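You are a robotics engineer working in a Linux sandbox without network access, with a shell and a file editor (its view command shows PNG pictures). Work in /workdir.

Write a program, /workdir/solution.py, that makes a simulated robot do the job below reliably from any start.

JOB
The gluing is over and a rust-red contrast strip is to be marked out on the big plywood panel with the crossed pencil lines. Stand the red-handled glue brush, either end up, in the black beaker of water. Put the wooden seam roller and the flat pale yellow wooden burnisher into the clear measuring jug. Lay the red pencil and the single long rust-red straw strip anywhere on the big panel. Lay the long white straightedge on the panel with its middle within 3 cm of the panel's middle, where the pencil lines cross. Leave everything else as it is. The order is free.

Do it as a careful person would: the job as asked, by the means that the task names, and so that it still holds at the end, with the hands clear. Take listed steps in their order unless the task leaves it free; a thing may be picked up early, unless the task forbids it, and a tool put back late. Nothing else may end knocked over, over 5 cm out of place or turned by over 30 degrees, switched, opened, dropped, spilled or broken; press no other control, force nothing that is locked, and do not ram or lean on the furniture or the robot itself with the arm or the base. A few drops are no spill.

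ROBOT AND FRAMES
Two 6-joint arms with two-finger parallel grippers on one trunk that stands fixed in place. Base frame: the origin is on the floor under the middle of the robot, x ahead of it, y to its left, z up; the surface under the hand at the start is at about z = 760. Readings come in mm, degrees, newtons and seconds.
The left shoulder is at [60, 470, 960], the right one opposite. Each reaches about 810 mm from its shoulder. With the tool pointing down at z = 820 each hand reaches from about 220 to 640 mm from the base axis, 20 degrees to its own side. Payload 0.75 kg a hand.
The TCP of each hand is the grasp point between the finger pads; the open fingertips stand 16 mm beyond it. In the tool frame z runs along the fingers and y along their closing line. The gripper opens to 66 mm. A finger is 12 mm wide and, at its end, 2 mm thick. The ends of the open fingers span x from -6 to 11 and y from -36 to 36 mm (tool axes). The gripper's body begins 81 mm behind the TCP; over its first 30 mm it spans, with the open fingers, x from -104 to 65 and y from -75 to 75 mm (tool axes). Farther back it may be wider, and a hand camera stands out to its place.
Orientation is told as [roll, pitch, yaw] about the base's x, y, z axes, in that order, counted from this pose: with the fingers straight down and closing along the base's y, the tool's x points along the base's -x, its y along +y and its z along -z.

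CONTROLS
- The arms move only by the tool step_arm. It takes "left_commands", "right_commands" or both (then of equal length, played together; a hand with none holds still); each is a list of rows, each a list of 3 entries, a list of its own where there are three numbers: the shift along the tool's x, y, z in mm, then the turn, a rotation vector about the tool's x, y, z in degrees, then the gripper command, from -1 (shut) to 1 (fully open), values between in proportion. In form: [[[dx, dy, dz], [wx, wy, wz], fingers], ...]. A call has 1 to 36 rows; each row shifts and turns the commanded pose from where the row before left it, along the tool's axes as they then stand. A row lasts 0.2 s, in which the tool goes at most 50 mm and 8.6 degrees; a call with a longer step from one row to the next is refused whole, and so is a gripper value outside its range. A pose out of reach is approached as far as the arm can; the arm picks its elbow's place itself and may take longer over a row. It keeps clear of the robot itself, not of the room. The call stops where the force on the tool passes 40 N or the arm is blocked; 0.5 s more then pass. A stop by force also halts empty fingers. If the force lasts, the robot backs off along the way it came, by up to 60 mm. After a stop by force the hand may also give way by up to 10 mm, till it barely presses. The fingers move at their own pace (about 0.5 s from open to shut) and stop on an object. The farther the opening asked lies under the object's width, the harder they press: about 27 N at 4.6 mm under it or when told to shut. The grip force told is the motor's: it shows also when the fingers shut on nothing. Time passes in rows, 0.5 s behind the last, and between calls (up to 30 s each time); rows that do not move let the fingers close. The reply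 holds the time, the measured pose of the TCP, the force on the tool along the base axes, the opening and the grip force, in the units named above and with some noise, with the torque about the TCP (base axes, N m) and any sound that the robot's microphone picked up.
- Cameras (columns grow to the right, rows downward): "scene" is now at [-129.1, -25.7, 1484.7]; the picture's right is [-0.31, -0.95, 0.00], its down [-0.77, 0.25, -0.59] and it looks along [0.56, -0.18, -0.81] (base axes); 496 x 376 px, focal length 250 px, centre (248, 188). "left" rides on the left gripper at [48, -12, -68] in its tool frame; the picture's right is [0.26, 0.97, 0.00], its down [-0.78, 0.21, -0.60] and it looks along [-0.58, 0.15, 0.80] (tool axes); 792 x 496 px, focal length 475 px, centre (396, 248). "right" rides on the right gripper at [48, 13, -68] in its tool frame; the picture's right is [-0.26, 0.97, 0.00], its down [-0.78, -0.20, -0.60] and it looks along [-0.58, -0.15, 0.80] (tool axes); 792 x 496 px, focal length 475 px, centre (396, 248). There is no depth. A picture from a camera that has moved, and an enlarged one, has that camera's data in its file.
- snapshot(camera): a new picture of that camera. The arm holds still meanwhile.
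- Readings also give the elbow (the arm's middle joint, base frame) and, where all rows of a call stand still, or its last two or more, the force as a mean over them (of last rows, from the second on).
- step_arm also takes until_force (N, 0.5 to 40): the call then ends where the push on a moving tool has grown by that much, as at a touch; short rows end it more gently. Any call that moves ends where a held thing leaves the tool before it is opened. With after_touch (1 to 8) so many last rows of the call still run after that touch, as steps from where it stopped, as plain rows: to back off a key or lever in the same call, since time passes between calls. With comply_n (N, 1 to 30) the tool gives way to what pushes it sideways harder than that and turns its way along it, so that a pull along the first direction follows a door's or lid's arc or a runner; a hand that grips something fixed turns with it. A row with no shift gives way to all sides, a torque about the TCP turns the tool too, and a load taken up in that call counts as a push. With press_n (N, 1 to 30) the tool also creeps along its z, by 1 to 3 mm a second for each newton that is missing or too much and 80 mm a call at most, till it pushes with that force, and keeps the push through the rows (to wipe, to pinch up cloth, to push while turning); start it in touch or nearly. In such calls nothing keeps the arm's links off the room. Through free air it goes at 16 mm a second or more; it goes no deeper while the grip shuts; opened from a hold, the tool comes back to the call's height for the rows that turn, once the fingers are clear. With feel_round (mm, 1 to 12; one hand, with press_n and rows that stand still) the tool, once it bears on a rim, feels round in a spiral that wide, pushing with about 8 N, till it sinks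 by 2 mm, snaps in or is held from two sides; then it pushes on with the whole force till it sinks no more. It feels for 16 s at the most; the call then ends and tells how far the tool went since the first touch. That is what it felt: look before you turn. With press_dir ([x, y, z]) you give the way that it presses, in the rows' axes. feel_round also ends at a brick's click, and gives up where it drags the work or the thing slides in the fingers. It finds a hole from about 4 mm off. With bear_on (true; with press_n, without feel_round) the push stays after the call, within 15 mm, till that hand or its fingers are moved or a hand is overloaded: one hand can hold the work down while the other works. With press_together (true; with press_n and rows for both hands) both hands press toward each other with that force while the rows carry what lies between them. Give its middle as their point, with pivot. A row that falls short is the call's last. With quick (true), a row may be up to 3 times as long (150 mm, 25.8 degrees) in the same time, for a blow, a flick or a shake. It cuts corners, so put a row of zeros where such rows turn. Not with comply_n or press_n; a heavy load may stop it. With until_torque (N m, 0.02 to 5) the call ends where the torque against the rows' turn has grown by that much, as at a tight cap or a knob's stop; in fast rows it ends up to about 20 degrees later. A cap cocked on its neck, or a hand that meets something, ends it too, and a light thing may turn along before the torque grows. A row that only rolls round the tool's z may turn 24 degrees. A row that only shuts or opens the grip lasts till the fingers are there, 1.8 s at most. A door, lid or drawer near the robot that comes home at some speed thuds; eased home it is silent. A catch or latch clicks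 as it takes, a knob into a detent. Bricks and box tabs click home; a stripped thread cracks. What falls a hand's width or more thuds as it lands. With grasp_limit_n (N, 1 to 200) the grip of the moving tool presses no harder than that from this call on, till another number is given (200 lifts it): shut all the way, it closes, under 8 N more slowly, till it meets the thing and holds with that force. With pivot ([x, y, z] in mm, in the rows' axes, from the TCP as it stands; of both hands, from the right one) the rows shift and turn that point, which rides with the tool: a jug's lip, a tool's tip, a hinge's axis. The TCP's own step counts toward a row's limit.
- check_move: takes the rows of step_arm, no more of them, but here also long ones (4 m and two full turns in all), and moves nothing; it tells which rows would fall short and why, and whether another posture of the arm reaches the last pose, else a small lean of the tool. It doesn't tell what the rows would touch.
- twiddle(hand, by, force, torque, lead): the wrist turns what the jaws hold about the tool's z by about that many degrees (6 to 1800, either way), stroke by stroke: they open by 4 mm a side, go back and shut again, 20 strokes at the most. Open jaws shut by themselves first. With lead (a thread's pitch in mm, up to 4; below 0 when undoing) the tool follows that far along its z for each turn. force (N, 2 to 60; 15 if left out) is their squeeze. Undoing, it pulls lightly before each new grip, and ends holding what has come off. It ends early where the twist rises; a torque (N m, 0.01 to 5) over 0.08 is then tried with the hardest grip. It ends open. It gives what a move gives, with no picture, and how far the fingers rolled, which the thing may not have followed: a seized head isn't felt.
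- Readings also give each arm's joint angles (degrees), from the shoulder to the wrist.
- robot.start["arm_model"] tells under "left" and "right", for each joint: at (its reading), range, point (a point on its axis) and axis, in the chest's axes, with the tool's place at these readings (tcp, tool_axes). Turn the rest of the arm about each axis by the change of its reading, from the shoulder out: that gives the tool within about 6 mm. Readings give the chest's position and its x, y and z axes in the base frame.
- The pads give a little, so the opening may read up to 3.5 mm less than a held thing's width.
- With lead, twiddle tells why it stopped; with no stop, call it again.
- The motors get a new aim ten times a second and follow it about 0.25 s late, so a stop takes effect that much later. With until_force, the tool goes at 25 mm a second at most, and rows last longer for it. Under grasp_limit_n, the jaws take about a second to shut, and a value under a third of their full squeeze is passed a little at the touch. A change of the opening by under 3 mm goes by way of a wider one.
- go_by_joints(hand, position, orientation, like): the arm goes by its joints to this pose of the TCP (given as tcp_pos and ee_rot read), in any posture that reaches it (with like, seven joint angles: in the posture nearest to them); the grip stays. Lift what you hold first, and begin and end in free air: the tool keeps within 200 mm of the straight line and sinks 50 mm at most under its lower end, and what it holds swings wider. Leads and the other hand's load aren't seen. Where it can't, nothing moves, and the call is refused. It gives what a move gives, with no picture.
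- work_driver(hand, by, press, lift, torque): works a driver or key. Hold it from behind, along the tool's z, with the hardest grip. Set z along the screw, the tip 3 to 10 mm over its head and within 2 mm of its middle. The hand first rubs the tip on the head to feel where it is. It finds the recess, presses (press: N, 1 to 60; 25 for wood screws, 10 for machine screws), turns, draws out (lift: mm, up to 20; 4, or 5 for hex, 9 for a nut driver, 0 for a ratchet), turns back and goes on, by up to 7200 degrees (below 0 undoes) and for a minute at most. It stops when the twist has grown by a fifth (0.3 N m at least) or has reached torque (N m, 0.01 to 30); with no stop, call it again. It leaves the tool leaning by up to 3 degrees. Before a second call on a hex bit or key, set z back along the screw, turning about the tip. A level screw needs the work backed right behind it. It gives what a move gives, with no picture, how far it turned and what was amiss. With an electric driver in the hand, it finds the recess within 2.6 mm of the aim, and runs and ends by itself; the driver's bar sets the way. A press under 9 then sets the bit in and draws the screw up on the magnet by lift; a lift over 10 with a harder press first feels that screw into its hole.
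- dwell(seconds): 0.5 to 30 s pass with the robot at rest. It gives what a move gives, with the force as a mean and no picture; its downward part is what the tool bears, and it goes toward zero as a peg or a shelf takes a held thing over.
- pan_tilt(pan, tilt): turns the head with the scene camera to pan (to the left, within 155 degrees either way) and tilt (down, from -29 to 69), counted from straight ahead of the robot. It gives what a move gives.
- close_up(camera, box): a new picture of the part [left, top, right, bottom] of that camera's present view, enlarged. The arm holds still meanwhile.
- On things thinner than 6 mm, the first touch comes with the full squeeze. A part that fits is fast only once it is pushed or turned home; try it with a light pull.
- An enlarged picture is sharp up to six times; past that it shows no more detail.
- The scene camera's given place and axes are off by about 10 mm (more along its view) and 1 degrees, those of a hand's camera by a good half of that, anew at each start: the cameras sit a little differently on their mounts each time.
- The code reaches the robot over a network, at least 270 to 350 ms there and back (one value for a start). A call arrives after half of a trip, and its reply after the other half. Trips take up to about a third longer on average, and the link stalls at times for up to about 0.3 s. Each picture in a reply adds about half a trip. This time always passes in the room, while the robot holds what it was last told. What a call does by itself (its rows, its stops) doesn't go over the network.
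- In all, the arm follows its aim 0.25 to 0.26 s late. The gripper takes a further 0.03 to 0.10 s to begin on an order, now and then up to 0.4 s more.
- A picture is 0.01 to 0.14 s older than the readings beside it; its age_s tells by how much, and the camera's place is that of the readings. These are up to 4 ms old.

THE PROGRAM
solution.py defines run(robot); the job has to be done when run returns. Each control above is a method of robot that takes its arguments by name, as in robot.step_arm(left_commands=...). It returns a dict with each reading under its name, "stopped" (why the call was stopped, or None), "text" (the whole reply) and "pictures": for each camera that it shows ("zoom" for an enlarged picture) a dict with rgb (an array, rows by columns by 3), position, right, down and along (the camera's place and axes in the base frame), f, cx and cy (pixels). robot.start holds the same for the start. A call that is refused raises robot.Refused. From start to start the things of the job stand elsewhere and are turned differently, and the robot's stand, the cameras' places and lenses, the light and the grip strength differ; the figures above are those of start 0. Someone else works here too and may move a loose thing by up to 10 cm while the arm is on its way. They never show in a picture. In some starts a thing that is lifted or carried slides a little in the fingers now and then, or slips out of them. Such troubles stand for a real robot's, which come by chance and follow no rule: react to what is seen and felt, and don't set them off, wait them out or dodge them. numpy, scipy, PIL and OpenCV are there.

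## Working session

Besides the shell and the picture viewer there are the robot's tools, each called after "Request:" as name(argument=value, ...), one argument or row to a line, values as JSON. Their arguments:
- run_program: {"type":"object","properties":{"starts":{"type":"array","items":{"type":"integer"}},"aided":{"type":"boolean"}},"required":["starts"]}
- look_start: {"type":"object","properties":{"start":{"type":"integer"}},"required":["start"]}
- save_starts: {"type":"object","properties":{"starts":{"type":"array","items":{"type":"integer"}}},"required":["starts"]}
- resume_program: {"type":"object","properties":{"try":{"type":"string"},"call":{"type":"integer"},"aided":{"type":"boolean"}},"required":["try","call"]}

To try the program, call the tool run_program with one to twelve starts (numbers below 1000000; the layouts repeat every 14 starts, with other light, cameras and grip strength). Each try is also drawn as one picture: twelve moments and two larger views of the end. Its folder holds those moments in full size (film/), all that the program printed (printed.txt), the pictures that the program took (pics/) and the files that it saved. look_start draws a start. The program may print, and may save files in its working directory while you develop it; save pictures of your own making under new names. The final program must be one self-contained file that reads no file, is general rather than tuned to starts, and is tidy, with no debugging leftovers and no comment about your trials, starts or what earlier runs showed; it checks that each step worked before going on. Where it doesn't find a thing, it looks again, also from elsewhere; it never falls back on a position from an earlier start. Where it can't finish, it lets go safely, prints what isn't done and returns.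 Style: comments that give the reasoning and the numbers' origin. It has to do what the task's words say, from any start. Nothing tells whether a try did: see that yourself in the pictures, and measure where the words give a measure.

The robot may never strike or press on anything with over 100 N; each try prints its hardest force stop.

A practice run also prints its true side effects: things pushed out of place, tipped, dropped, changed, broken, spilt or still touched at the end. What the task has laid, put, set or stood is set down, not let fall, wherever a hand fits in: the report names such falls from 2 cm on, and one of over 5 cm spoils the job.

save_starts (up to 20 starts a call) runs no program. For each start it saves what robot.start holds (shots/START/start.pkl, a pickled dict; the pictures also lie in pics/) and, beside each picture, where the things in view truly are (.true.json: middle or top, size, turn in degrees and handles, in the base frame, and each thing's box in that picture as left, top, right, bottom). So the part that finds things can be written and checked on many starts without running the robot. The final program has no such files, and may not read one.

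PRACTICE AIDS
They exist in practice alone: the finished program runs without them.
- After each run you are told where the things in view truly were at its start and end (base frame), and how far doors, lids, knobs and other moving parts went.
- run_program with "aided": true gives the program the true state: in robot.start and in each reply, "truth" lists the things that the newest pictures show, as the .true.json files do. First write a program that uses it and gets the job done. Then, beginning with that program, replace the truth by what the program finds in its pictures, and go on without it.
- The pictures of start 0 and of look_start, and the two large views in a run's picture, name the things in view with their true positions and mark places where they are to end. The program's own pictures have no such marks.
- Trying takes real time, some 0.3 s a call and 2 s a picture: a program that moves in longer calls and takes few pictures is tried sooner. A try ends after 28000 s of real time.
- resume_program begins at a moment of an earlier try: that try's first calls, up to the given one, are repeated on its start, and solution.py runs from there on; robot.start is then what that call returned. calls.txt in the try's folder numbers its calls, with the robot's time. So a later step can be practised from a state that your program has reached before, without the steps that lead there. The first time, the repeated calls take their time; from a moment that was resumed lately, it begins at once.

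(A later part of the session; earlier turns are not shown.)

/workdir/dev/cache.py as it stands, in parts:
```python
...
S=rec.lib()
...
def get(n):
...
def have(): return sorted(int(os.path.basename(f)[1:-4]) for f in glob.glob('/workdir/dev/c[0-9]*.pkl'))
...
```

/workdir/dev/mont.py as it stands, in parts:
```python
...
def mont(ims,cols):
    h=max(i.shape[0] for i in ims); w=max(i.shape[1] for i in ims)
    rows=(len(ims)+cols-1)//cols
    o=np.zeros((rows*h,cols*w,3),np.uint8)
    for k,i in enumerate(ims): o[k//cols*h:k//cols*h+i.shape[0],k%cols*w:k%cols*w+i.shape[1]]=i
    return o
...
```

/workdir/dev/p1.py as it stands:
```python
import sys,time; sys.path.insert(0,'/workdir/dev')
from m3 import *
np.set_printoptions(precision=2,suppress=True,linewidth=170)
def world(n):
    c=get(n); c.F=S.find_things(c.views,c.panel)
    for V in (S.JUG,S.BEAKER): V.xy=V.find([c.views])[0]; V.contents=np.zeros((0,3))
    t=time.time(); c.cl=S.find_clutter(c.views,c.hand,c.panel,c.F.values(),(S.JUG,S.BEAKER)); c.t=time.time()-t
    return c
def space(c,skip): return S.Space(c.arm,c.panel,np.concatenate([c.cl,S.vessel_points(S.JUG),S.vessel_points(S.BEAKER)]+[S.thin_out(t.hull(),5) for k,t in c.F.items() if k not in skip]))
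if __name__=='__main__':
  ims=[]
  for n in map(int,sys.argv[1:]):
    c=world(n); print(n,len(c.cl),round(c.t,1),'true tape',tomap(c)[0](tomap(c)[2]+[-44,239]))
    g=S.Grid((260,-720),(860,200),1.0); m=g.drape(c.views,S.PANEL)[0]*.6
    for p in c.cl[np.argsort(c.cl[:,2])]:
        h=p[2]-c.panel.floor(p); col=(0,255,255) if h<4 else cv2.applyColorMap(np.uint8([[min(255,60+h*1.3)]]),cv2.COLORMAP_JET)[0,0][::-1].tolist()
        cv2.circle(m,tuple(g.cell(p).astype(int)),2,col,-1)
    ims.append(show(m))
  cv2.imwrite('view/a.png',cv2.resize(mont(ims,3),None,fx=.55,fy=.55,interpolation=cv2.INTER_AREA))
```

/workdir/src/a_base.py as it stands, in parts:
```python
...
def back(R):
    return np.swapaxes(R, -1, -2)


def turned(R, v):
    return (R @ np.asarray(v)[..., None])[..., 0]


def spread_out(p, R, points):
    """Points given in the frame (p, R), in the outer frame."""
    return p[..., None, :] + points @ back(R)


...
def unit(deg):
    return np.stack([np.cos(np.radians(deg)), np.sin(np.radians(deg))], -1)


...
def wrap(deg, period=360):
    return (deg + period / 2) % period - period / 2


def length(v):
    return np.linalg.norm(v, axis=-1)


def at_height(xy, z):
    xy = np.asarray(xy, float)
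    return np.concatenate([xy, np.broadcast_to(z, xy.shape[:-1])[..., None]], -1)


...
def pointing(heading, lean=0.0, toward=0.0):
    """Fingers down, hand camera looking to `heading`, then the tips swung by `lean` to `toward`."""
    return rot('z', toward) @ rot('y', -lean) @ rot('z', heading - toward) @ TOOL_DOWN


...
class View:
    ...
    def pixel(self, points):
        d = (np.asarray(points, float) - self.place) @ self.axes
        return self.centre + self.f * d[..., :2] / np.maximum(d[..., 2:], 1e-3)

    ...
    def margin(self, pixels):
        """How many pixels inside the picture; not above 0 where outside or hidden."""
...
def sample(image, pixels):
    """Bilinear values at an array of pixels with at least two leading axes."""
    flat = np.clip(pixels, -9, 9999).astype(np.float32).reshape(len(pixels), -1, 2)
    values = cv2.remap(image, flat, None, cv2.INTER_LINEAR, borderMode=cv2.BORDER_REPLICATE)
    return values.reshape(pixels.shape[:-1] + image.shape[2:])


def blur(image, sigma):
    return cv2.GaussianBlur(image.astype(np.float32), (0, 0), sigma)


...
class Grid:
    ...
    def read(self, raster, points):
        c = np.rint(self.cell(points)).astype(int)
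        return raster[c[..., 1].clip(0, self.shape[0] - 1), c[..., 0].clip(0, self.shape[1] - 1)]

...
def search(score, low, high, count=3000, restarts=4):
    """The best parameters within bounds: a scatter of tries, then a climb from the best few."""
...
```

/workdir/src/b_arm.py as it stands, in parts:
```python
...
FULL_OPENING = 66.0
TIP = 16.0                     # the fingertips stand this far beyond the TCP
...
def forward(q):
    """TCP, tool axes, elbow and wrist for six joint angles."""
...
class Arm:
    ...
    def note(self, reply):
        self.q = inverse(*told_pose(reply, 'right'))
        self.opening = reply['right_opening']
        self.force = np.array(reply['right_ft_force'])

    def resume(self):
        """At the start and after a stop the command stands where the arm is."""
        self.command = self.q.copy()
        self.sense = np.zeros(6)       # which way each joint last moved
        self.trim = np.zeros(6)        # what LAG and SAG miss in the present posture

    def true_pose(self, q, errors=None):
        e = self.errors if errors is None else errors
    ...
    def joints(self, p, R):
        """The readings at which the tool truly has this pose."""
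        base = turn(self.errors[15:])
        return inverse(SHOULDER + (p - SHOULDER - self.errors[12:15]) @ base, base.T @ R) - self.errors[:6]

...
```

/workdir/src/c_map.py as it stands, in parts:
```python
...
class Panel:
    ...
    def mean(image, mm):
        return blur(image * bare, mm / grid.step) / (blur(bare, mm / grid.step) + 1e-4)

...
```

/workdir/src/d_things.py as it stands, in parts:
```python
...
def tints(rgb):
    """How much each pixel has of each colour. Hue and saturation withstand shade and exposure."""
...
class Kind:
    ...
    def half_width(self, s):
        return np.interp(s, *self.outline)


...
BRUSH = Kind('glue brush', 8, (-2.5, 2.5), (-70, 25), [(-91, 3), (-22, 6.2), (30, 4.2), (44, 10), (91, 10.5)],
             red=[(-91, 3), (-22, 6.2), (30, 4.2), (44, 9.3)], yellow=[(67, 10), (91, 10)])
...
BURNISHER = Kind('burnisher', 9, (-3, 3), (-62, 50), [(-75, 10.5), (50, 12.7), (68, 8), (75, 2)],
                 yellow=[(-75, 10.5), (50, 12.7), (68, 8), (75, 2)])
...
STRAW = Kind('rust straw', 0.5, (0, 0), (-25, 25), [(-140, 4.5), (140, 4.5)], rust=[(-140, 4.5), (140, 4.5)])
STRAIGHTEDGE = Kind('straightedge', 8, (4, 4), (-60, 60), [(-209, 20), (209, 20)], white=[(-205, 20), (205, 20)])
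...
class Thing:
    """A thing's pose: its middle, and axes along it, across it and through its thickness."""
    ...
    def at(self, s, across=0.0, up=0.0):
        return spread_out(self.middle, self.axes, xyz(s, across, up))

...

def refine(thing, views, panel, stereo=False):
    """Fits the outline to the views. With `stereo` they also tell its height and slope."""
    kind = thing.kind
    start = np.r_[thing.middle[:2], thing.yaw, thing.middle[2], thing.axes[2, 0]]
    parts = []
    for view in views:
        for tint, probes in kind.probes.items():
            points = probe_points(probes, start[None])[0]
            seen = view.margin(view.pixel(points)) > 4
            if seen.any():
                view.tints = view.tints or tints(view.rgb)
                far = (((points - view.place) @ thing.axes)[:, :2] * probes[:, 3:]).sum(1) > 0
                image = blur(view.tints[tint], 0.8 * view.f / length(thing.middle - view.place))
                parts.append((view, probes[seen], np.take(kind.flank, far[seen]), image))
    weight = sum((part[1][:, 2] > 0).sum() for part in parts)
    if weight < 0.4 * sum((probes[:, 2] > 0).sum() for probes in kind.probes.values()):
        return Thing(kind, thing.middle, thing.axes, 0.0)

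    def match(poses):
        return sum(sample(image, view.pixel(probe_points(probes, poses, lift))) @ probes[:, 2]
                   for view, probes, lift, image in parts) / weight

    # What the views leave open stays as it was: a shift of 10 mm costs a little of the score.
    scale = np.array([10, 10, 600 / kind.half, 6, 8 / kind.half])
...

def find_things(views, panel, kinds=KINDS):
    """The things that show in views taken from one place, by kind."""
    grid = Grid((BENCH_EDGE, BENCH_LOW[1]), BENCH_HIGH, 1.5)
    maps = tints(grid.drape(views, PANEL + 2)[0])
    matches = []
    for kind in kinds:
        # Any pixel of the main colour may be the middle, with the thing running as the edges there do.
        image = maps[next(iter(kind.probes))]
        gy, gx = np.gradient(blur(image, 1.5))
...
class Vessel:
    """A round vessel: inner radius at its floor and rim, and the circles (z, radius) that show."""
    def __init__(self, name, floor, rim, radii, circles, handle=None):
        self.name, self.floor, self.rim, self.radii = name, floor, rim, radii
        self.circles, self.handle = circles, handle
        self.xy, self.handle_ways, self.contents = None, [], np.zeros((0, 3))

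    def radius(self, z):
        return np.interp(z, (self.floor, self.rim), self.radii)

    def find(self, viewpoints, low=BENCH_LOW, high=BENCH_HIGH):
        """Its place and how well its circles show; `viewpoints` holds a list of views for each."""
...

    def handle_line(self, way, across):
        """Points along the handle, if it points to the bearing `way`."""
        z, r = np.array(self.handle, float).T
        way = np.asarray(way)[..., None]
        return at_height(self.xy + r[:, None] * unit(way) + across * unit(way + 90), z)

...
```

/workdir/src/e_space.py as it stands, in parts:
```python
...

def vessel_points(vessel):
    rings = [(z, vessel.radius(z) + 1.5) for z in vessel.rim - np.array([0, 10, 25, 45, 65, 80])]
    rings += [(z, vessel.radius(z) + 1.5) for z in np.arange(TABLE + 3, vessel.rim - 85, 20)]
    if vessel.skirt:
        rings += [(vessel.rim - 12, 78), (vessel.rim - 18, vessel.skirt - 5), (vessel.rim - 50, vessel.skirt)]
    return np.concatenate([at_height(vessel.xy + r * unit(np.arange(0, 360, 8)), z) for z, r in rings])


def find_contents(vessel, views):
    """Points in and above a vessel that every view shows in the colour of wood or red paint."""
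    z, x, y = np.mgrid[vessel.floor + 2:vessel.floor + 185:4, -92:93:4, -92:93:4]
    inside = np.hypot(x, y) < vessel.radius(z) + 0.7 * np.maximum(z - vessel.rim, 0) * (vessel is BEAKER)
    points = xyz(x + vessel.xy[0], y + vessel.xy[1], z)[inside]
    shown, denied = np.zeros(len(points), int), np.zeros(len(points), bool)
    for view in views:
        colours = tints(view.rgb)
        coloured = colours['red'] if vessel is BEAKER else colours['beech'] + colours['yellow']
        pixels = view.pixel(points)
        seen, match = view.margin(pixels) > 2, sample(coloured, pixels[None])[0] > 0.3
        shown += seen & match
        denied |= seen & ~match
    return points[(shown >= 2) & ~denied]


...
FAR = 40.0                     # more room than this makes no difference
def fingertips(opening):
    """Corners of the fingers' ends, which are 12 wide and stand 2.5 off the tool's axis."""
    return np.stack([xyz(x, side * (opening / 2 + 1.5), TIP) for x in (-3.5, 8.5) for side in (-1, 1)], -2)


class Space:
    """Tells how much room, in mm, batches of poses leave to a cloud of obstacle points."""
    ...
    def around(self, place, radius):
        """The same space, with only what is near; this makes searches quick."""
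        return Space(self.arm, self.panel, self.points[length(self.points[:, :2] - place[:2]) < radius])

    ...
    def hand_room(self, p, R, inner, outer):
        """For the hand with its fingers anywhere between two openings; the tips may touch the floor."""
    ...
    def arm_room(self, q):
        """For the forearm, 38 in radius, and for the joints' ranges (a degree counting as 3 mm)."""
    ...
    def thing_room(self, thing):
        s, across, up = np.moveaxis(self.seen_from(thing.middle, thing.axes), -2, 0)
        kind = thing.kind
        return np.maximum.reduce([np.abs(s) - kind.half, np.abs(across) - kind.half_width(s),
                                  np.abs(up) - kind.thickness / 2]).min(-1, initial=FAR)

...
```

View /workdir/view/a.png

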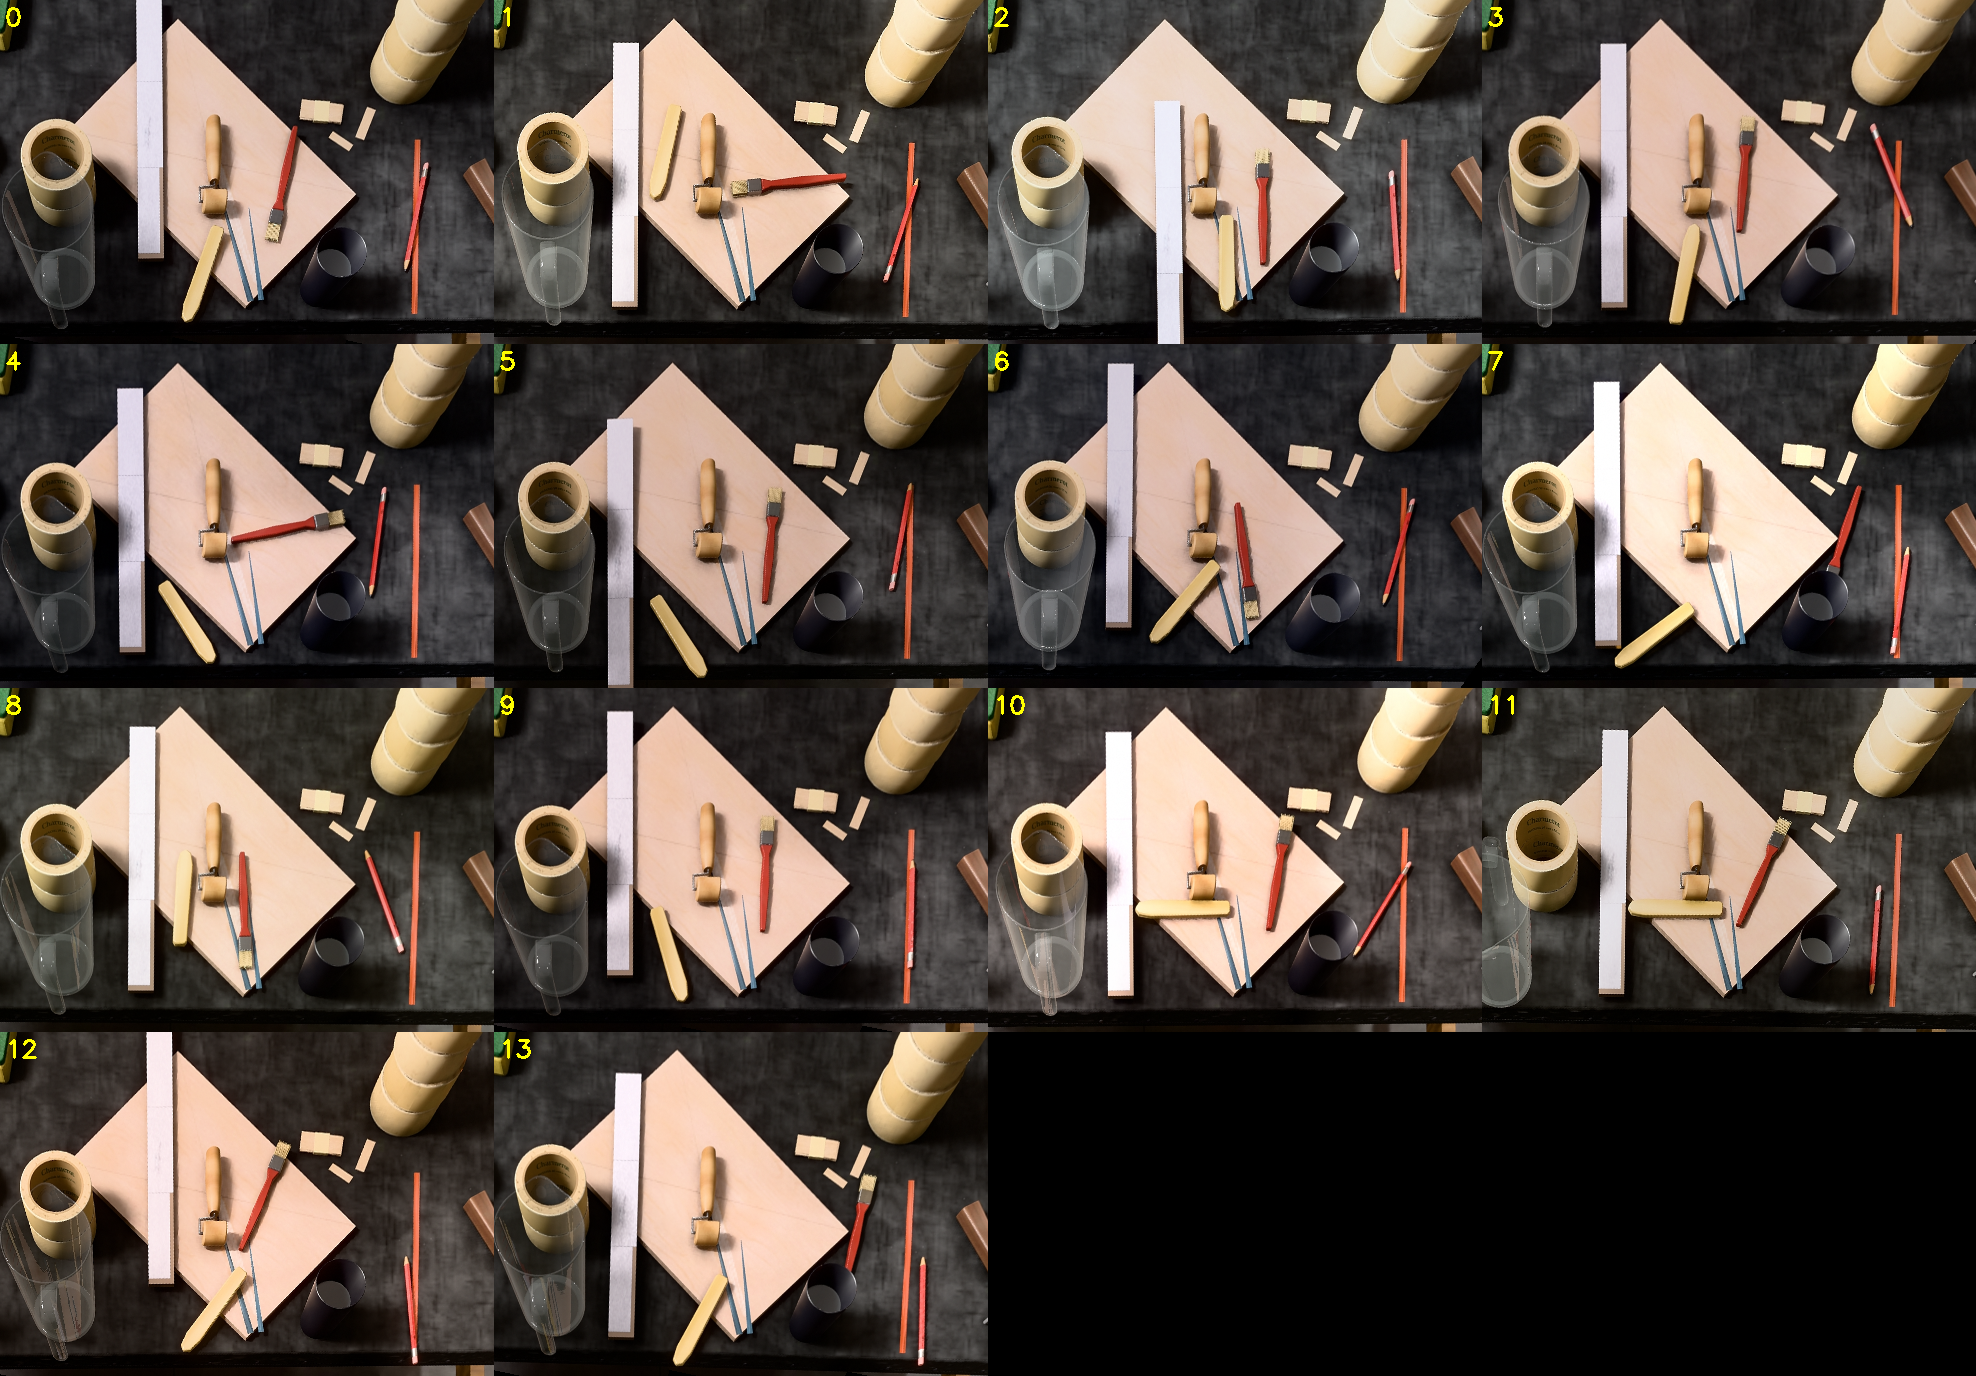

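```bash
cd /workdir; cat > dev/q2.py <<'E'
from m3 import *
def polar(V,views):
    ways=np.arange(0,360,3); radii=np.arange(48,82,1.0)
    total=np.zeros((len(radii),len(ways))); weight=total+1.0
    for view in views:
        pix=view.pixel(S.at_height(V.xy+radii[:,None,None]*S.unit(ways),V.rim))
        level=S.sample(np.log(S.blur(view.rgb.mean(2),0.6)+10),pix)
        ridge=level-np.maximum(np.roll(level,3,0),np.roll(level,-3,0))
        seen=view.margin(pix)>6
        total+=ridge.clip(0,0.05)*seen; weight+=seen
    return total/weight
ims=[]
for n in sorted(have(),key=lambda n:n%14):
    c=get(n); V=S.JUG; V.xy=V.find([c.views])[0]
    row=[]
    for vs in (c.views,c.hand,c.views+c.hand):
        P=polar(V,vs); row.append(cv2.resize((P/0.04*255).clip(0,255).astype(np.uint8),None,fx=4,fy=2.4))
    ims+= [cv2.cvtColor(r,cv2.COLOR_GRAY2BGR) for r in row]
cv2.imwrite('view/a.png',mont(ims,3))
E
python dev/q2.py
```

```text
(no output)
```

View /workdir/view/a.png

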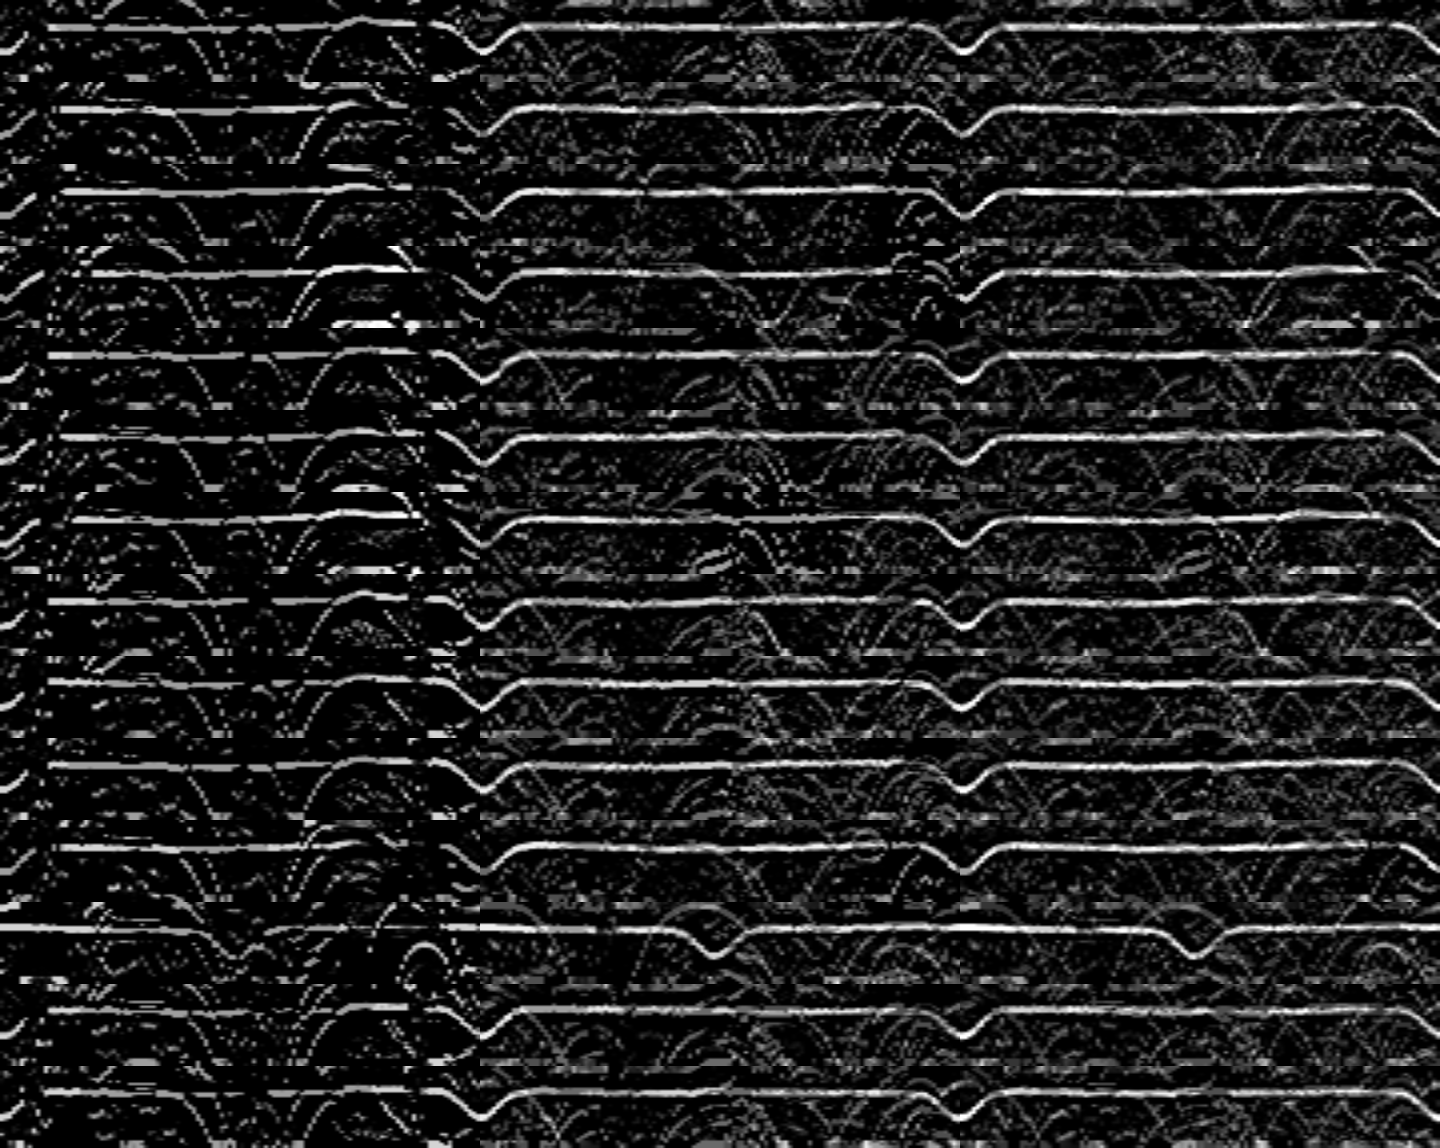

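```bash
cd /workdir; cat > dev/q3.py <<'E'
from m3 import *
ims=[]
for n in (29,16,33):
    c=get(n); t=S.find_things(c.views,c.panel,[S.STRAIGHTEDGE])[S.STRAIGHTEDGE]; print(n,t.middle.round(),t.yaw,c.panel.middle.round(),c.truth['white straightedge'])
    p=t.middle+[-120,0,0]
    for v in sorted(c.hand,key=lambda v:-v.margin(v.pixel(p)))[:2]+sorted(c.views,key=lambda v:-v.margin(v.pixel(p)))[:1]: ims.append(cv2.resize(v.rgb[...,::-1],(600,400)))
cv2.imwrite('view/a.png',mont(ims,3))
E
python dev/q3.py
```

```text
29 [585. -74. 773.] 179.71480955477892 [ 608. -204.] {'name': 'white straightedge', 'centre': [572.0, -70.0, 773.0], 'size': [40.0, 418.0, 8.0], 'yaw': 90.0, 'tilt': 0, 'foot_top_z': [769.0, 777.0], 'box': [664, 0, 744, 311]}
16 [ 482. -143.  773.] -179.15325841741682 [ 597. -194.] {'name': 'white straightedge', 'centre': [482.0, -147.0, 773.0], 'size': [40.0, 418.0, 8.0], 'yaw': 90.0, 'tilt': 0, 'foot_top_z': [769.0, 777.0], 'box': [580, 0, 642, 325]}
33 [484. -67. 772.] -179.70880229065853 [ 565. -205.] {'name': 'white straightedge', 'centre': [467.0, -62.0, 771.0], 'size': [40.0, 418.0, 8.0], 'yaw': 90.0, 'tilt': 3, 'foot_top_z': [758.0, 784.0]}
```

View /workdir/view/a.png

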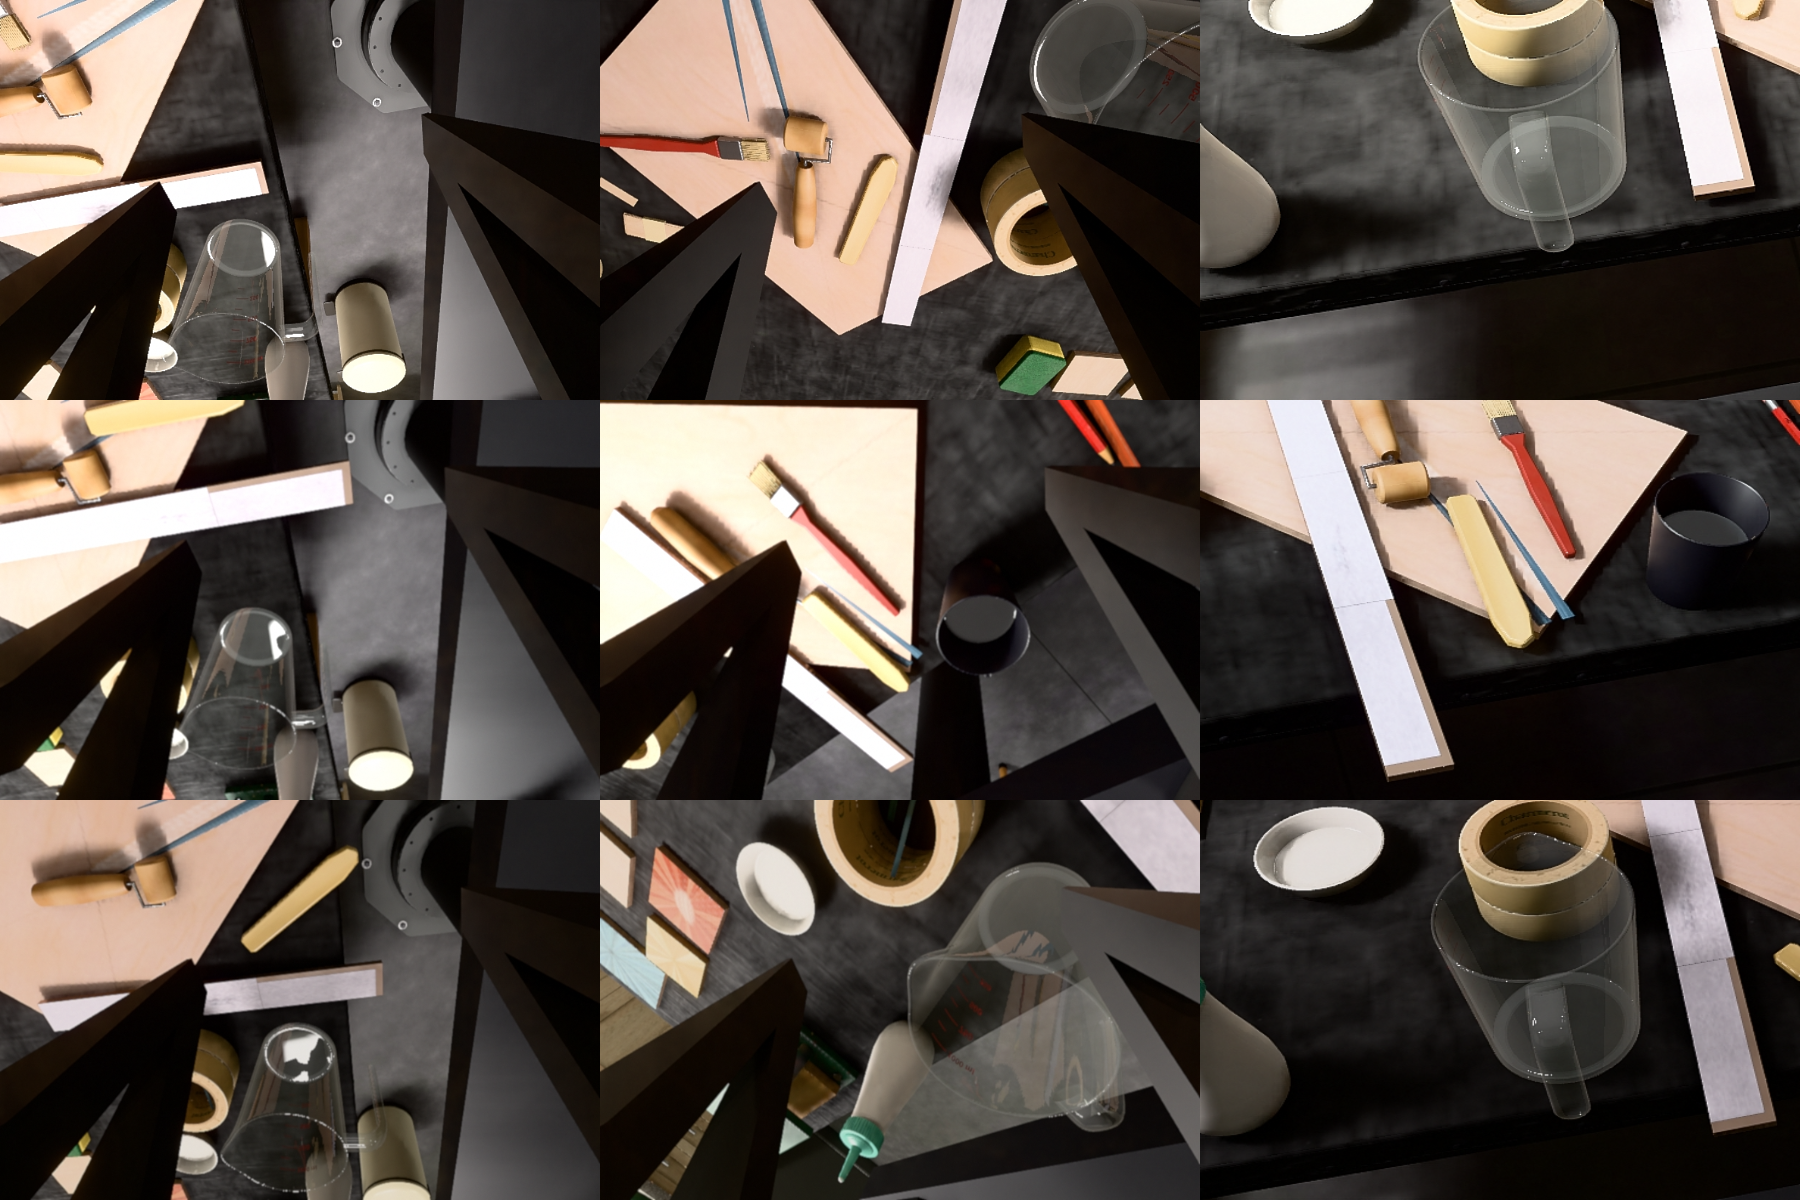

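```bash
cd /workdir; python - <<'E'
import re
def sub(f,a,b,cnt=1):
    s=open(f).read(); assert a in s,(f,a); open(f,'w').write(s.replace(a,b,cnt))
def between(f,a,b,new):
    s=open(f).read(); i=s.index(a); j=s.index(b,i) if b else len(s); open(f,'w').write(s[:i]+new+s[j:])
f='src/d_things.py'
between(f,"    def handle_line(self",None,'''    def rim_radius(self, way):
        """The spout is a bulge of 10.5 mm in the jug's rim."""
        return self.circles[0][1] + 10.5 * np.exp(-(wrap(way) / 16) ** 2)

    def find_spout(self, views):
        """The clear handle hardly shows, but it is opposite the spout, and the rim shows as a light line."""
        ways, aside = np.arange(0, 360, 3), np.arange(-18, 19, 3)
        radii = self.rim_radius(aside) + np.array([-3.5, -0.5, 2.5])[:, None, None]
        line = at_height(self.xy + radii[..., None] * unit(ways[:, None] + aside), self.rim)
        total = 0.0
        for view in views:
            pixels = view.pixel(line)
            level = sample(np.log(blur(view.rgb.mean(2), 0.6) + 10), pixels)
            total = total + ((level[1] - level[::2].max(0)).clip(0, 0.05) * (view.margin(pixels[1]) > 6)).sum(1)
        return ways[np.argmax(total)]

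    def points(self):
        """Points on its wall and, if it has them, on spout and handle."""
        heights = np.r_[self.rim - np.array([0, 10, 25, 45, 65]), np.arange(TABLE + 3, self.rim - 75, 20)]
        points = [at_height(self.xy + (self.radius(z) + 1.5) * unit(np.arange(0, 360, 8)), z) for z in heights]
        if self.handle:
            aside = np.arange(-18, 19, 6)
            points.append(at_height(self.xy + self.rim_radius(aside)[:, None] * unit(self.spout + aside), self.rim))
            z, r = np.array(self.handle, float).T
            points += [at_height(self.xy - r[:, None] * unit(self.spout) + across * unit(self.spout + 90), z)
                       for across in (-13, 0, 13)]
        return np.concatenate(points)


# Sizes as measured in the pictures; the handle's outside as (z, distance from the jug's axis).
JUG = Vessel('jug', TABLE + 7, TABLE + 145, (45, 56.5), [(905, 59.5), (760, 50), (760, 39.5)],
             handle=[(896, 66), (897, 77), (894, 87), (885, 95), (870, 99), (850, 99), (830, 99), (810, 97)])
BEAKER = Vessel('beaker', TABLE + 4, TABLE + 85, (26, 33), [(844, 35), (809, 31), (762, 29)])
''')
sub(f,"self.xy, self.handle_ways, self.contents = None, [], np.zeros((0, 3))","self.xy, self.spout, self.contents = None, None, np.zeros((0, 3))")
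sub(f,"def refine(thing, views, panel, stereo=False):","def refine(thing, views, panel, stereo=False, share=0.4):")
sub(f,"weight < 0.4 * sum","weight < share * sum")
sub(f,"def find_things(views",'''def likeness(things, view):
    """How well a batch of poses in free air fits a view: the sum over the probes, and the most it could be."""
    kind = things.kind
    view.tints = view.tints or tints(view.rgb)
    total, most = 0.0, 0.0
    for tint, probes in kind.probes.items():
        s, across, weight = probes[:, :3].T
        spine = things.at(s)
        side = np.cross(things.axes[..., None, :, 0], spine - view.place)
        side /= length(side)[..., None]
        # The probes are turned to face the camera and drawn in to the width that it sees.
        w = kind.half_width(s)
        facing = (side * things.axes[..., None, :, 1]).sum(-1) ** 2
        seen_width = np.sqrt(w ** 2 * facing + np.minimum(w, kind.thickness / 2) ** 2 * (1 - facing))
        pixels = view.pixel(spine + side * (across + across.clip(-w, w) * (seen_width / w - 1))[..., None])
        seen = view.margin(pixels) > 2
        image = blur(view.tints[tint], view.f / length(things.middle - view.place).mean())
        total, most = total + (sample(image, pixels) * seen) @ weight, most + seen @ (weight > 0).astype(float)
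    return total, most


def find_things(views''')
f='src/e_space.py'
between(f,"def vessel_points(","def find_contents","")
f='src/b_arm.py'
sub(f,'''        self.force = np.array(reply['right_ft_force'])
''','''        self.posture = list(reply['right_joint angles'])
''')
sub(f,'''        """At the start and after a stop the command stands where the arm is."""
        self.command = self.q.copy()
''','''        """At the start and after a stop the command is only known to stand near the arm."""
        self.command, self.command_known = self.q.copy(), False
''')
sub(f,'''        self.trim = np.zeros(6)
        stations = (self.q,) + stations
''','''        if not self.command_known:
            # Rows only add to the command, whereas this call sets it outright.
            p, R = forward(self.q)[:2]
            angles = Rotation.from_matrix(R @ TOOL_DOWN).as_euler('xyz', degrees=True)
            self.command, self.command_known = self.q.copy(), True
            self.note(self.robot.go_by_joints(hand='right', position=p.tolist(), orientation=angles.tolist(),
                                              like=self.posture))
        self.trim = np.zeros(6)
        stations = (self.q,) + stations
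''')
E
cat > src/f_plan.py <<'E'

# ---------------------------------------------------------------- plans

SLACK = 6.0                    # between each open finger and the thing, on the way down
LET_GO = 4.0                   # and when letting go
HOVER = 45.0                   # height above a grasp or a laying place from which the hand comes straight down
ENOUGH, LEAST = 10.0, 3.0      # room that plans strive for, and the least they accept (the hand is true to 2 mm)


class Grasp:
    """The tool's place and axes in the frame of the thing that it holds."""

    def __init__(self, kind, place, axes, width):
        self.kind, self.place, self.axes, self.width = kind, place, axes, width
        self.opening = np.minimum(width + 2 * SLACK, FULL_OPENING)

    def tool(self, thing):
        return thing.middle + turned(thing.axes, self.place), thing.axes @ self.axes

    def load(self, p, R):
        axes = R @ back(self.axes)
        return Thing(self.kind, p - turned(axes, self.place), axes)

    def tips_above_floor(self, thing, panel, opening):
        tips = spread_out(*self.tool(thing), np.concatenate([fingertips(self.width), fingertips(opening)], -2))
        return (tips[..., 2] - np.where(panel.inset(tips) > -4, PANEL, TABLE)).min(-1)

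    def room(self, space, thing, opening, rise=HOVER):
        """For hand and arm at this grasp of the thing, and on the way straight up from it."""
        p, R = self.tool(thing)
        rooms = [space.hand_room(p + z * UP, R, self.width, opening) for z in (0, 20)]
        rooms += [space.arm_room(space.arm.joints(p + z * UP, R)) for z in (0, rise)]
        return np.minimum.reduce(rooms)


def grasping(space, thing, s, lean, flip, roll=0.0):
    """The fingers across a thing at `s`, their tips leaning toward its far end; and the room for that."""
    kind = thing.kind
    width = 2 * np.maximum(kind.half_width(s - 6), kind.half_width(s + 6))
    axes = rot('x', roll) @ pointing(180 * (np.asarray(flip) > 0), lean, 0)
    # The tips go down past its underside as far as the floor lets them, but stay 1.5 mm above
    # that, so as to leave any straw there alone. Only for the straw itself they go right down.
    depth = min(kind.thickness / 2 + 3, 10)
    lower_corner = 6 * np.abs(np.sin(np.radians(lean)))
    higher_finger = width / 2 * np.abs(np.sin(np.radians(roll)))
    grasp = Grasp(kind, xyz(s, 0, lower_corner - higher_finger - depth) - axes @ [2.5, 0, TIP], axes, width)
    rise = np.maximum(1.5 * (kind is not STRAW) - grasp.tips_above_floor(thing, space.panel, grasp.opening), 0)
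    grasp.place = grasp.place + rise[..., None] * UP
    bite = depth - rise + kind.thickness / 2       # how far the tips reach below its top
    # The fingers widen by 12 degrees a side; where they lean over a wider part they would close on that.
    flank = s - np.sign(lean) * (8 + depth * np.tan(np.radians(np.abs(lean) + 12)))
    rooms = [grasp.room(space, thing, grasp.opening), ENOUGH + 3 * (bite - min(0.75 * kind.thickness, 18) + 1.5),
             ENOUGH + 4 - 2 * (kind.half_width(flank) - width / 2)]
    return grasp, np.minimum.reduce(rooms)


def merit(*rooms):
    """The tightest spot decides; the others count a little, so that the search can make headway."""
    rooms = np.minimum(np.broadcast_arrays(*rooms), ENOUGH + 4)
    return np.minimum(rooms.min(0), ENOUGH) + 0.2 * rooms.mean(0)


class Plan:
    """How to grasp a thing, where it is to go, and the least room left at either end."""

    def __init__(self, thing, grasp, goal, rooms):
        self.thing, self.grasp, self.goal = thing, grasp, goal
        self.room = np.minimum.reduce(np.broadcast_arrays(*rooms))


def plan_laying(space, thing, held=None):
    """To a free place on the panel, or for the straightedge to its middle. `held` is a grasp already made."""
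    kind, panel = thing.kind, space.panel
    here, there = space.around(thing.middle, 270), space.around(panel.middle, 330)
    reach, most_roll = (6, 14) if kind is STRAIGHTEDGE else (170, 0)

    def build(x):
        s, lean, flip, roll, dx, dy, yaw = x.T
        grasp, picking = (held, FAR) if held else grasping(here, thing, s, lean, flip, roll)
        goal = Thing(kind, at_height(panel.middle + x[..., 4:6], PANEL + kind.thickness / 2), rot('z', thing.yaw + yaw))
        opening = grasp.width + 2 * LET_GO
        drop = np.maximum(-grasp.tips_above_floor(goal, panel, opening), 0)
        # A laid thing is given more room than the hand, as it may shift when it is let go.
        inset, free = panel.inset(goal.hull()).min(-1), there.thing_room(goal)
        goal.middle = goal.middle + drop[..., None] * UP
        rooms = [picking, grasp.room(there, goal, opening), free / 2, FAR if kind is STRAIGHTEDGE else inset / 2]
        # Near the middle and upright is the firmest grasp; a short carry is the safest.
        cost = 0.05 * np.abs(s) + (0.12 if kind is STRAW else 0.03) * np.abs(lean) + 0.1 * np.abs(roll) + 0.1 * drop
        cost += 0.004 * np.abs(yaw) + 0.003 * length(goal.middle - thing.middle) + 0.02 * (FAR - free)
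        if kind is STRAIGHTEDGE:
            cost += 0.1 * np.hypot(dx, dy) + 0.01 * np.abs(yaw)
        return Plan(thing, grasp, goal, rooms), merit(*rooms) - cost

    x = search(lambda x: build(x)[1], [kind.hold[0], -40, -1, -most_roll, -reach, -reach, -180],
               [kind.hold[1], 40, 1, most_roll, reach, reach, 180], count=6000)
    plan = build(x)[0]
    plan.x = x
    return plan


def standing(kind, vessel, down, tilt, toward, spin, foot, aside, gap):
    """A thing with its `down` end (1 or -1) `gap` above the vessel's floor and its top tilted `toward`."""
    # Without spin, the face that lay upward, and the hand with it, looks away from the tilt.
    axes = rot('z', toward) @ rot('y', tilt) @ rot('z', spin + 90 * (down + 1)) @ rot('y', 90 * down)
    lowest = Thing(kind, np.zeros(3), axes).hull()[..., 2].min(-1)
    middle = turned(rot('z', toward), xyz(foot, aside, 0)) - (kind.half * down)[..., None] * axes[..., 0]
    return Thing(kind, at_height(vessel.xy + middle[..., :2], vessel.floor + gap - lowest), axes)


def plan_standing(space, thing, vessel, held=None):
    """Into a vessel: down to its floor and leaning close to its wall, so that it has no way to fall."""
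    kind, panel = thing.kind, space.panel
    here, there = space.around(thing.middle, 270), space.around(vessel.xy, 190)
    there = Space(space.arm, panel, there.points[there.points[:, 2] > vessel.floor + 15])
    contents = Space(space.arm, panel, vessel.contents)

    def build(x):
        s, lean, flip, down, tilt, toward, spin, foot, aside, gap = x.T
        down = np.where(down > 0, 1, -1)
        grasp, picking = (held, FAR) if held else grasping(here, thing, s, lean * down, flip)
        goal = standing(kind, vessel, down, tilt, toward, spin, foot, aside, gap)
        hull = goal.hull()
        wall = np.where(hull[..., 2] < vessel.rim + 3,
                        vessel.radius(hull[..., 2]) - length(hull[..., :2] - vessel.xy), FAR)
        beside = [contents.thing_room(Thing(kind, goal.middle + z * UP, goal.axes)) for z in (0, 25, 55, 90)]
        rooms = [picking, wall.min(-1) + 2, np.minimum.reduce(beside),
                 grasp.room(there, goal, grasp.width + 2 * LET_GO, vessel.rim - vessel.floor + 20)]
        topple = np.where(hull[..., 2] > vessel.rim - 50, wall, FAR).min(-1)
        cost = 0.3 * gap + 0.1 * topple + 0.03 * np.abs(lean)
        if kind is BRUSH:          # bristles down it is steadiest, and the glue on them gets soaked
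            cost += 3 * (down < 0)
        if kind is BURNISHER:      # it leans steadily on its flat side only
            cost += 3 * np.abs(np.sin(np.radians(spin)))
        if vessel is JUG and not len(vessel.contents):      # a steep first thing leaves half the floor free
            cost += 0.12 * np.maximum(5 - foot, 0)
        return Plan(thing, grasp, goal, rooms), merit(*rooms) - cost

    r = vessel.radii[0]
    x = search(lambda x: build(x)[1], [kind.hold[0], -10, -1, -1, 10, -180, -60, -r + 8, 12 - r, 0],
               [kind.hold[1], 40, 1, 1, 30, 180, 60, 0.4 * r, r - 12, 16], count=6000, restarts=6)
    plan = build(x)[0]
    plan.x = x
    return plan
E
sed -i 's/S.vessel_points(S.JUG),S.vessel_points(S.BEAKER)/S.JUG.points(),S.BEAKER.points()/; s/    t=time.time(); c.cl=/    S.JUG.spout=S.JUG.find_spout(c.views+c.hand)\n    t=time.time(); c.cl=/' dev/p1.py
cat > dev/p2.py <<'E'
from p1 import *
np.set_printoptions(precision=0)
for n in map(int,sys.argv[1:]):
    c=world(n); print('--',n%14,'spout',S.JUG.spout,S.JUG.find_spout(c.views),end=' ')
    done=[]
    for k,V in ((S.BURNISHER,S.JUG),(S.ROLLER,S.JUG),(S.BRUSH,S.BEAKER)):
        t=time.time(); P=S.plan_standing(space(c,done+[k]),c.F[k],V); done.append(k)
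        p,R=P.grasp.tool(P.goal)
        print(k.name[:3],'%.0f'%P.room,[int(round(v)) for v in P.x[[0,1,3,4,6,7,9]]],'phi %.0f'%np.degrees(np.arccos(-R[2,2])),end=' | ')
    k=S.STRAIGHTEDGE; P=S.plan_laying(space(c,done+[k]),c.F[k])
    print('str %.0f'%P.room,[int(round(v)) for v in P.x[[0,1,3,6]]],'%.1fs'%(time.time()-t))
E
cd dev; export OMP_NUM_THREADS=1 OPENBLAS_NUM_THREADS=1; (python p2.py 14 29 16 17 18 33 20 > /tmp/a.txt 2>&1 &  python p2.py 35 22 23 38 25 40 27 > /tmp/b.txt 2>&1; wait); cat /tmp/a.txt /tmp/b.txt
```

```text
-- 0 spout 0 0 bur 10 [50, 33, 0, 15, 11, -2, 0] phi 42 | sea 2 [13, 35, -1, 16, 18, 0, 8] phi 40 | glu 10 [-42, 0, 1, 11, 25, 3, 0] phi 80 | str 10 [-9, 40, 1, -22] 7.1s
-- 1 spout 0 0 bur 4 [50, 31, -1, 15, 0, 6, 0] phi 44 | sea 5 [11, 40, 0, 16, -4, -2, 12] phi 34 | glu 10 [-50, 0, 1, 16, 39, -6, 0] phi 77 | str 10 [26, -19, -2, -21] 7.4s
-- 2 spout 3 3 bur 10 [27, 40, -1, 15, 7, 5, 13] phi 35 | sea 7 [10, 40, -1, 18, -5, -6, 15] phi 32 | glu 10 [-46, 0, 0, 18, -37, -8, 0] phi 76 | str 14 [0, -6, 0, -1] 8.6s
-- 3 spout 0 3 bur 10 [-62, 28, 1, 10, -2, 7, 0] phi 52 | sea 0 [11, 40, -1, 12, 3, 10, 0] phi 38 | glu 10 [-23, 0, 1, 16, 34, -4, 0] phi 77 | str 10 [-21, 20, 2, -22] 9.0s
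-- 4 spout 0 0 bur 10 [50, 35, -1, 16, 4, 0, 0] phi 39 | sea 5 [12, 40, 0, 13, -19, 3, 11] phi 38 | glu 10 [-45, 0, 1, 11, 28, 3, 0] phi 80 | str 10 [28, -15, -2, -22] 7.6s
-- 5 spout 0 0 bur 10 [-53, 29, 1, 14, 0, -2, 1] phi 48 | sea 7 [12, 40, -1, 16, 5, -2, 16] phi 34 | glu 10 [-28, 0, 1, 15, 28, -2, 0] phi 77 | str 10 [0, 0, -10, -22] 7.8s
-- 6 spout 0 0 bur 10 [50, 18, 0, 13, 0, 6, 12] phi 58 | sea 9 [-62, 2, 0, 21, 2, -12, 14] phi 68 | glu 10 [-25, 0, 1, 14, -18, 0, 0] phi 77 | str 11 [0, -8, -2, -14] 6.5s
-- 7 spout 0 3 bur 11 [-62, 26, 1, 13, 5, -2, 0] phi 51 | sea 7 [12, 40, -1, 15, -8, -2, 15] phi 35 | glu 10 [-61, 0, 0, 18, 38, -9, 0] phi 76 | str 8 [-51, 11, 6, -31] 9.1s
-- 8 spout 0 0 bur 10 [-62, 28, 0, 10, 0, 2, 6] phi 52 | sea 2 [8, 40, 0, 16, -4, -2, 14] phi 34 | glu 10 [-25, 0, 1, 16, 38, -4, 0] phi 78 | str 14 [0, 24, 0, -38] 6.8s
-- 9 spout 3 0 bur 10 [50, 33, -1, 13, 0, 4, 5] phi 44 | sea 6 [11, 40, -1, 16, -11, -5, 12] phi 34 | glu 10 [-48, 0, 1, 17, 38, -6, 0] phi 77 | str 5 [60, -18, -4, -21] 9.5s
-- 10 spout 3 3 bur 2 [-62, 22, 1, 10, 4, 18, 0] phi 58 | sea 4 [11, 40, -1, 16, -8, -2, 12] phi 34 | glu 10 [-50, 0, 1, 16, 39, -6, 0] phi 77 | str 10 [25, -18, -3, -18] 7.9s
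-- 11 spout 174 333 bur 4 [-62, 32, 0, 10, 1, 12, 0] phi 49 | sea 2 [15, 32, -1, 16, -9, -2, 13] phi 42 | glu 10 [-31, 0, 0, 10, -15, 5, 0] phi 80 | str 5 [0, -22, -1, 5] 7.7s
-- 12 spout 0 0 bur 10 [50, 34, 0, 17, 18, -4, 0] phi 40 | sea 6 [12, 40, 0, 16, -10, -4, 12] phi 35 | glu 10 [-17, 0, 1, 15, 23, -4, 0] phi 76 | str 11 [0, 40, 1, -23] 6.6s
-- 13 spout 357 0 bur 10 [50, 30, -1, 10, -12, 7, 2] phi 50 | sea 7 [12, 40, 0, 15, -4, 0, 15] phi 35 | glu 10 [-65, 0, 1, 12, 45, 1, 0] phi 81 | str 10 [-22, 20, 2, -21] 8.0s
```

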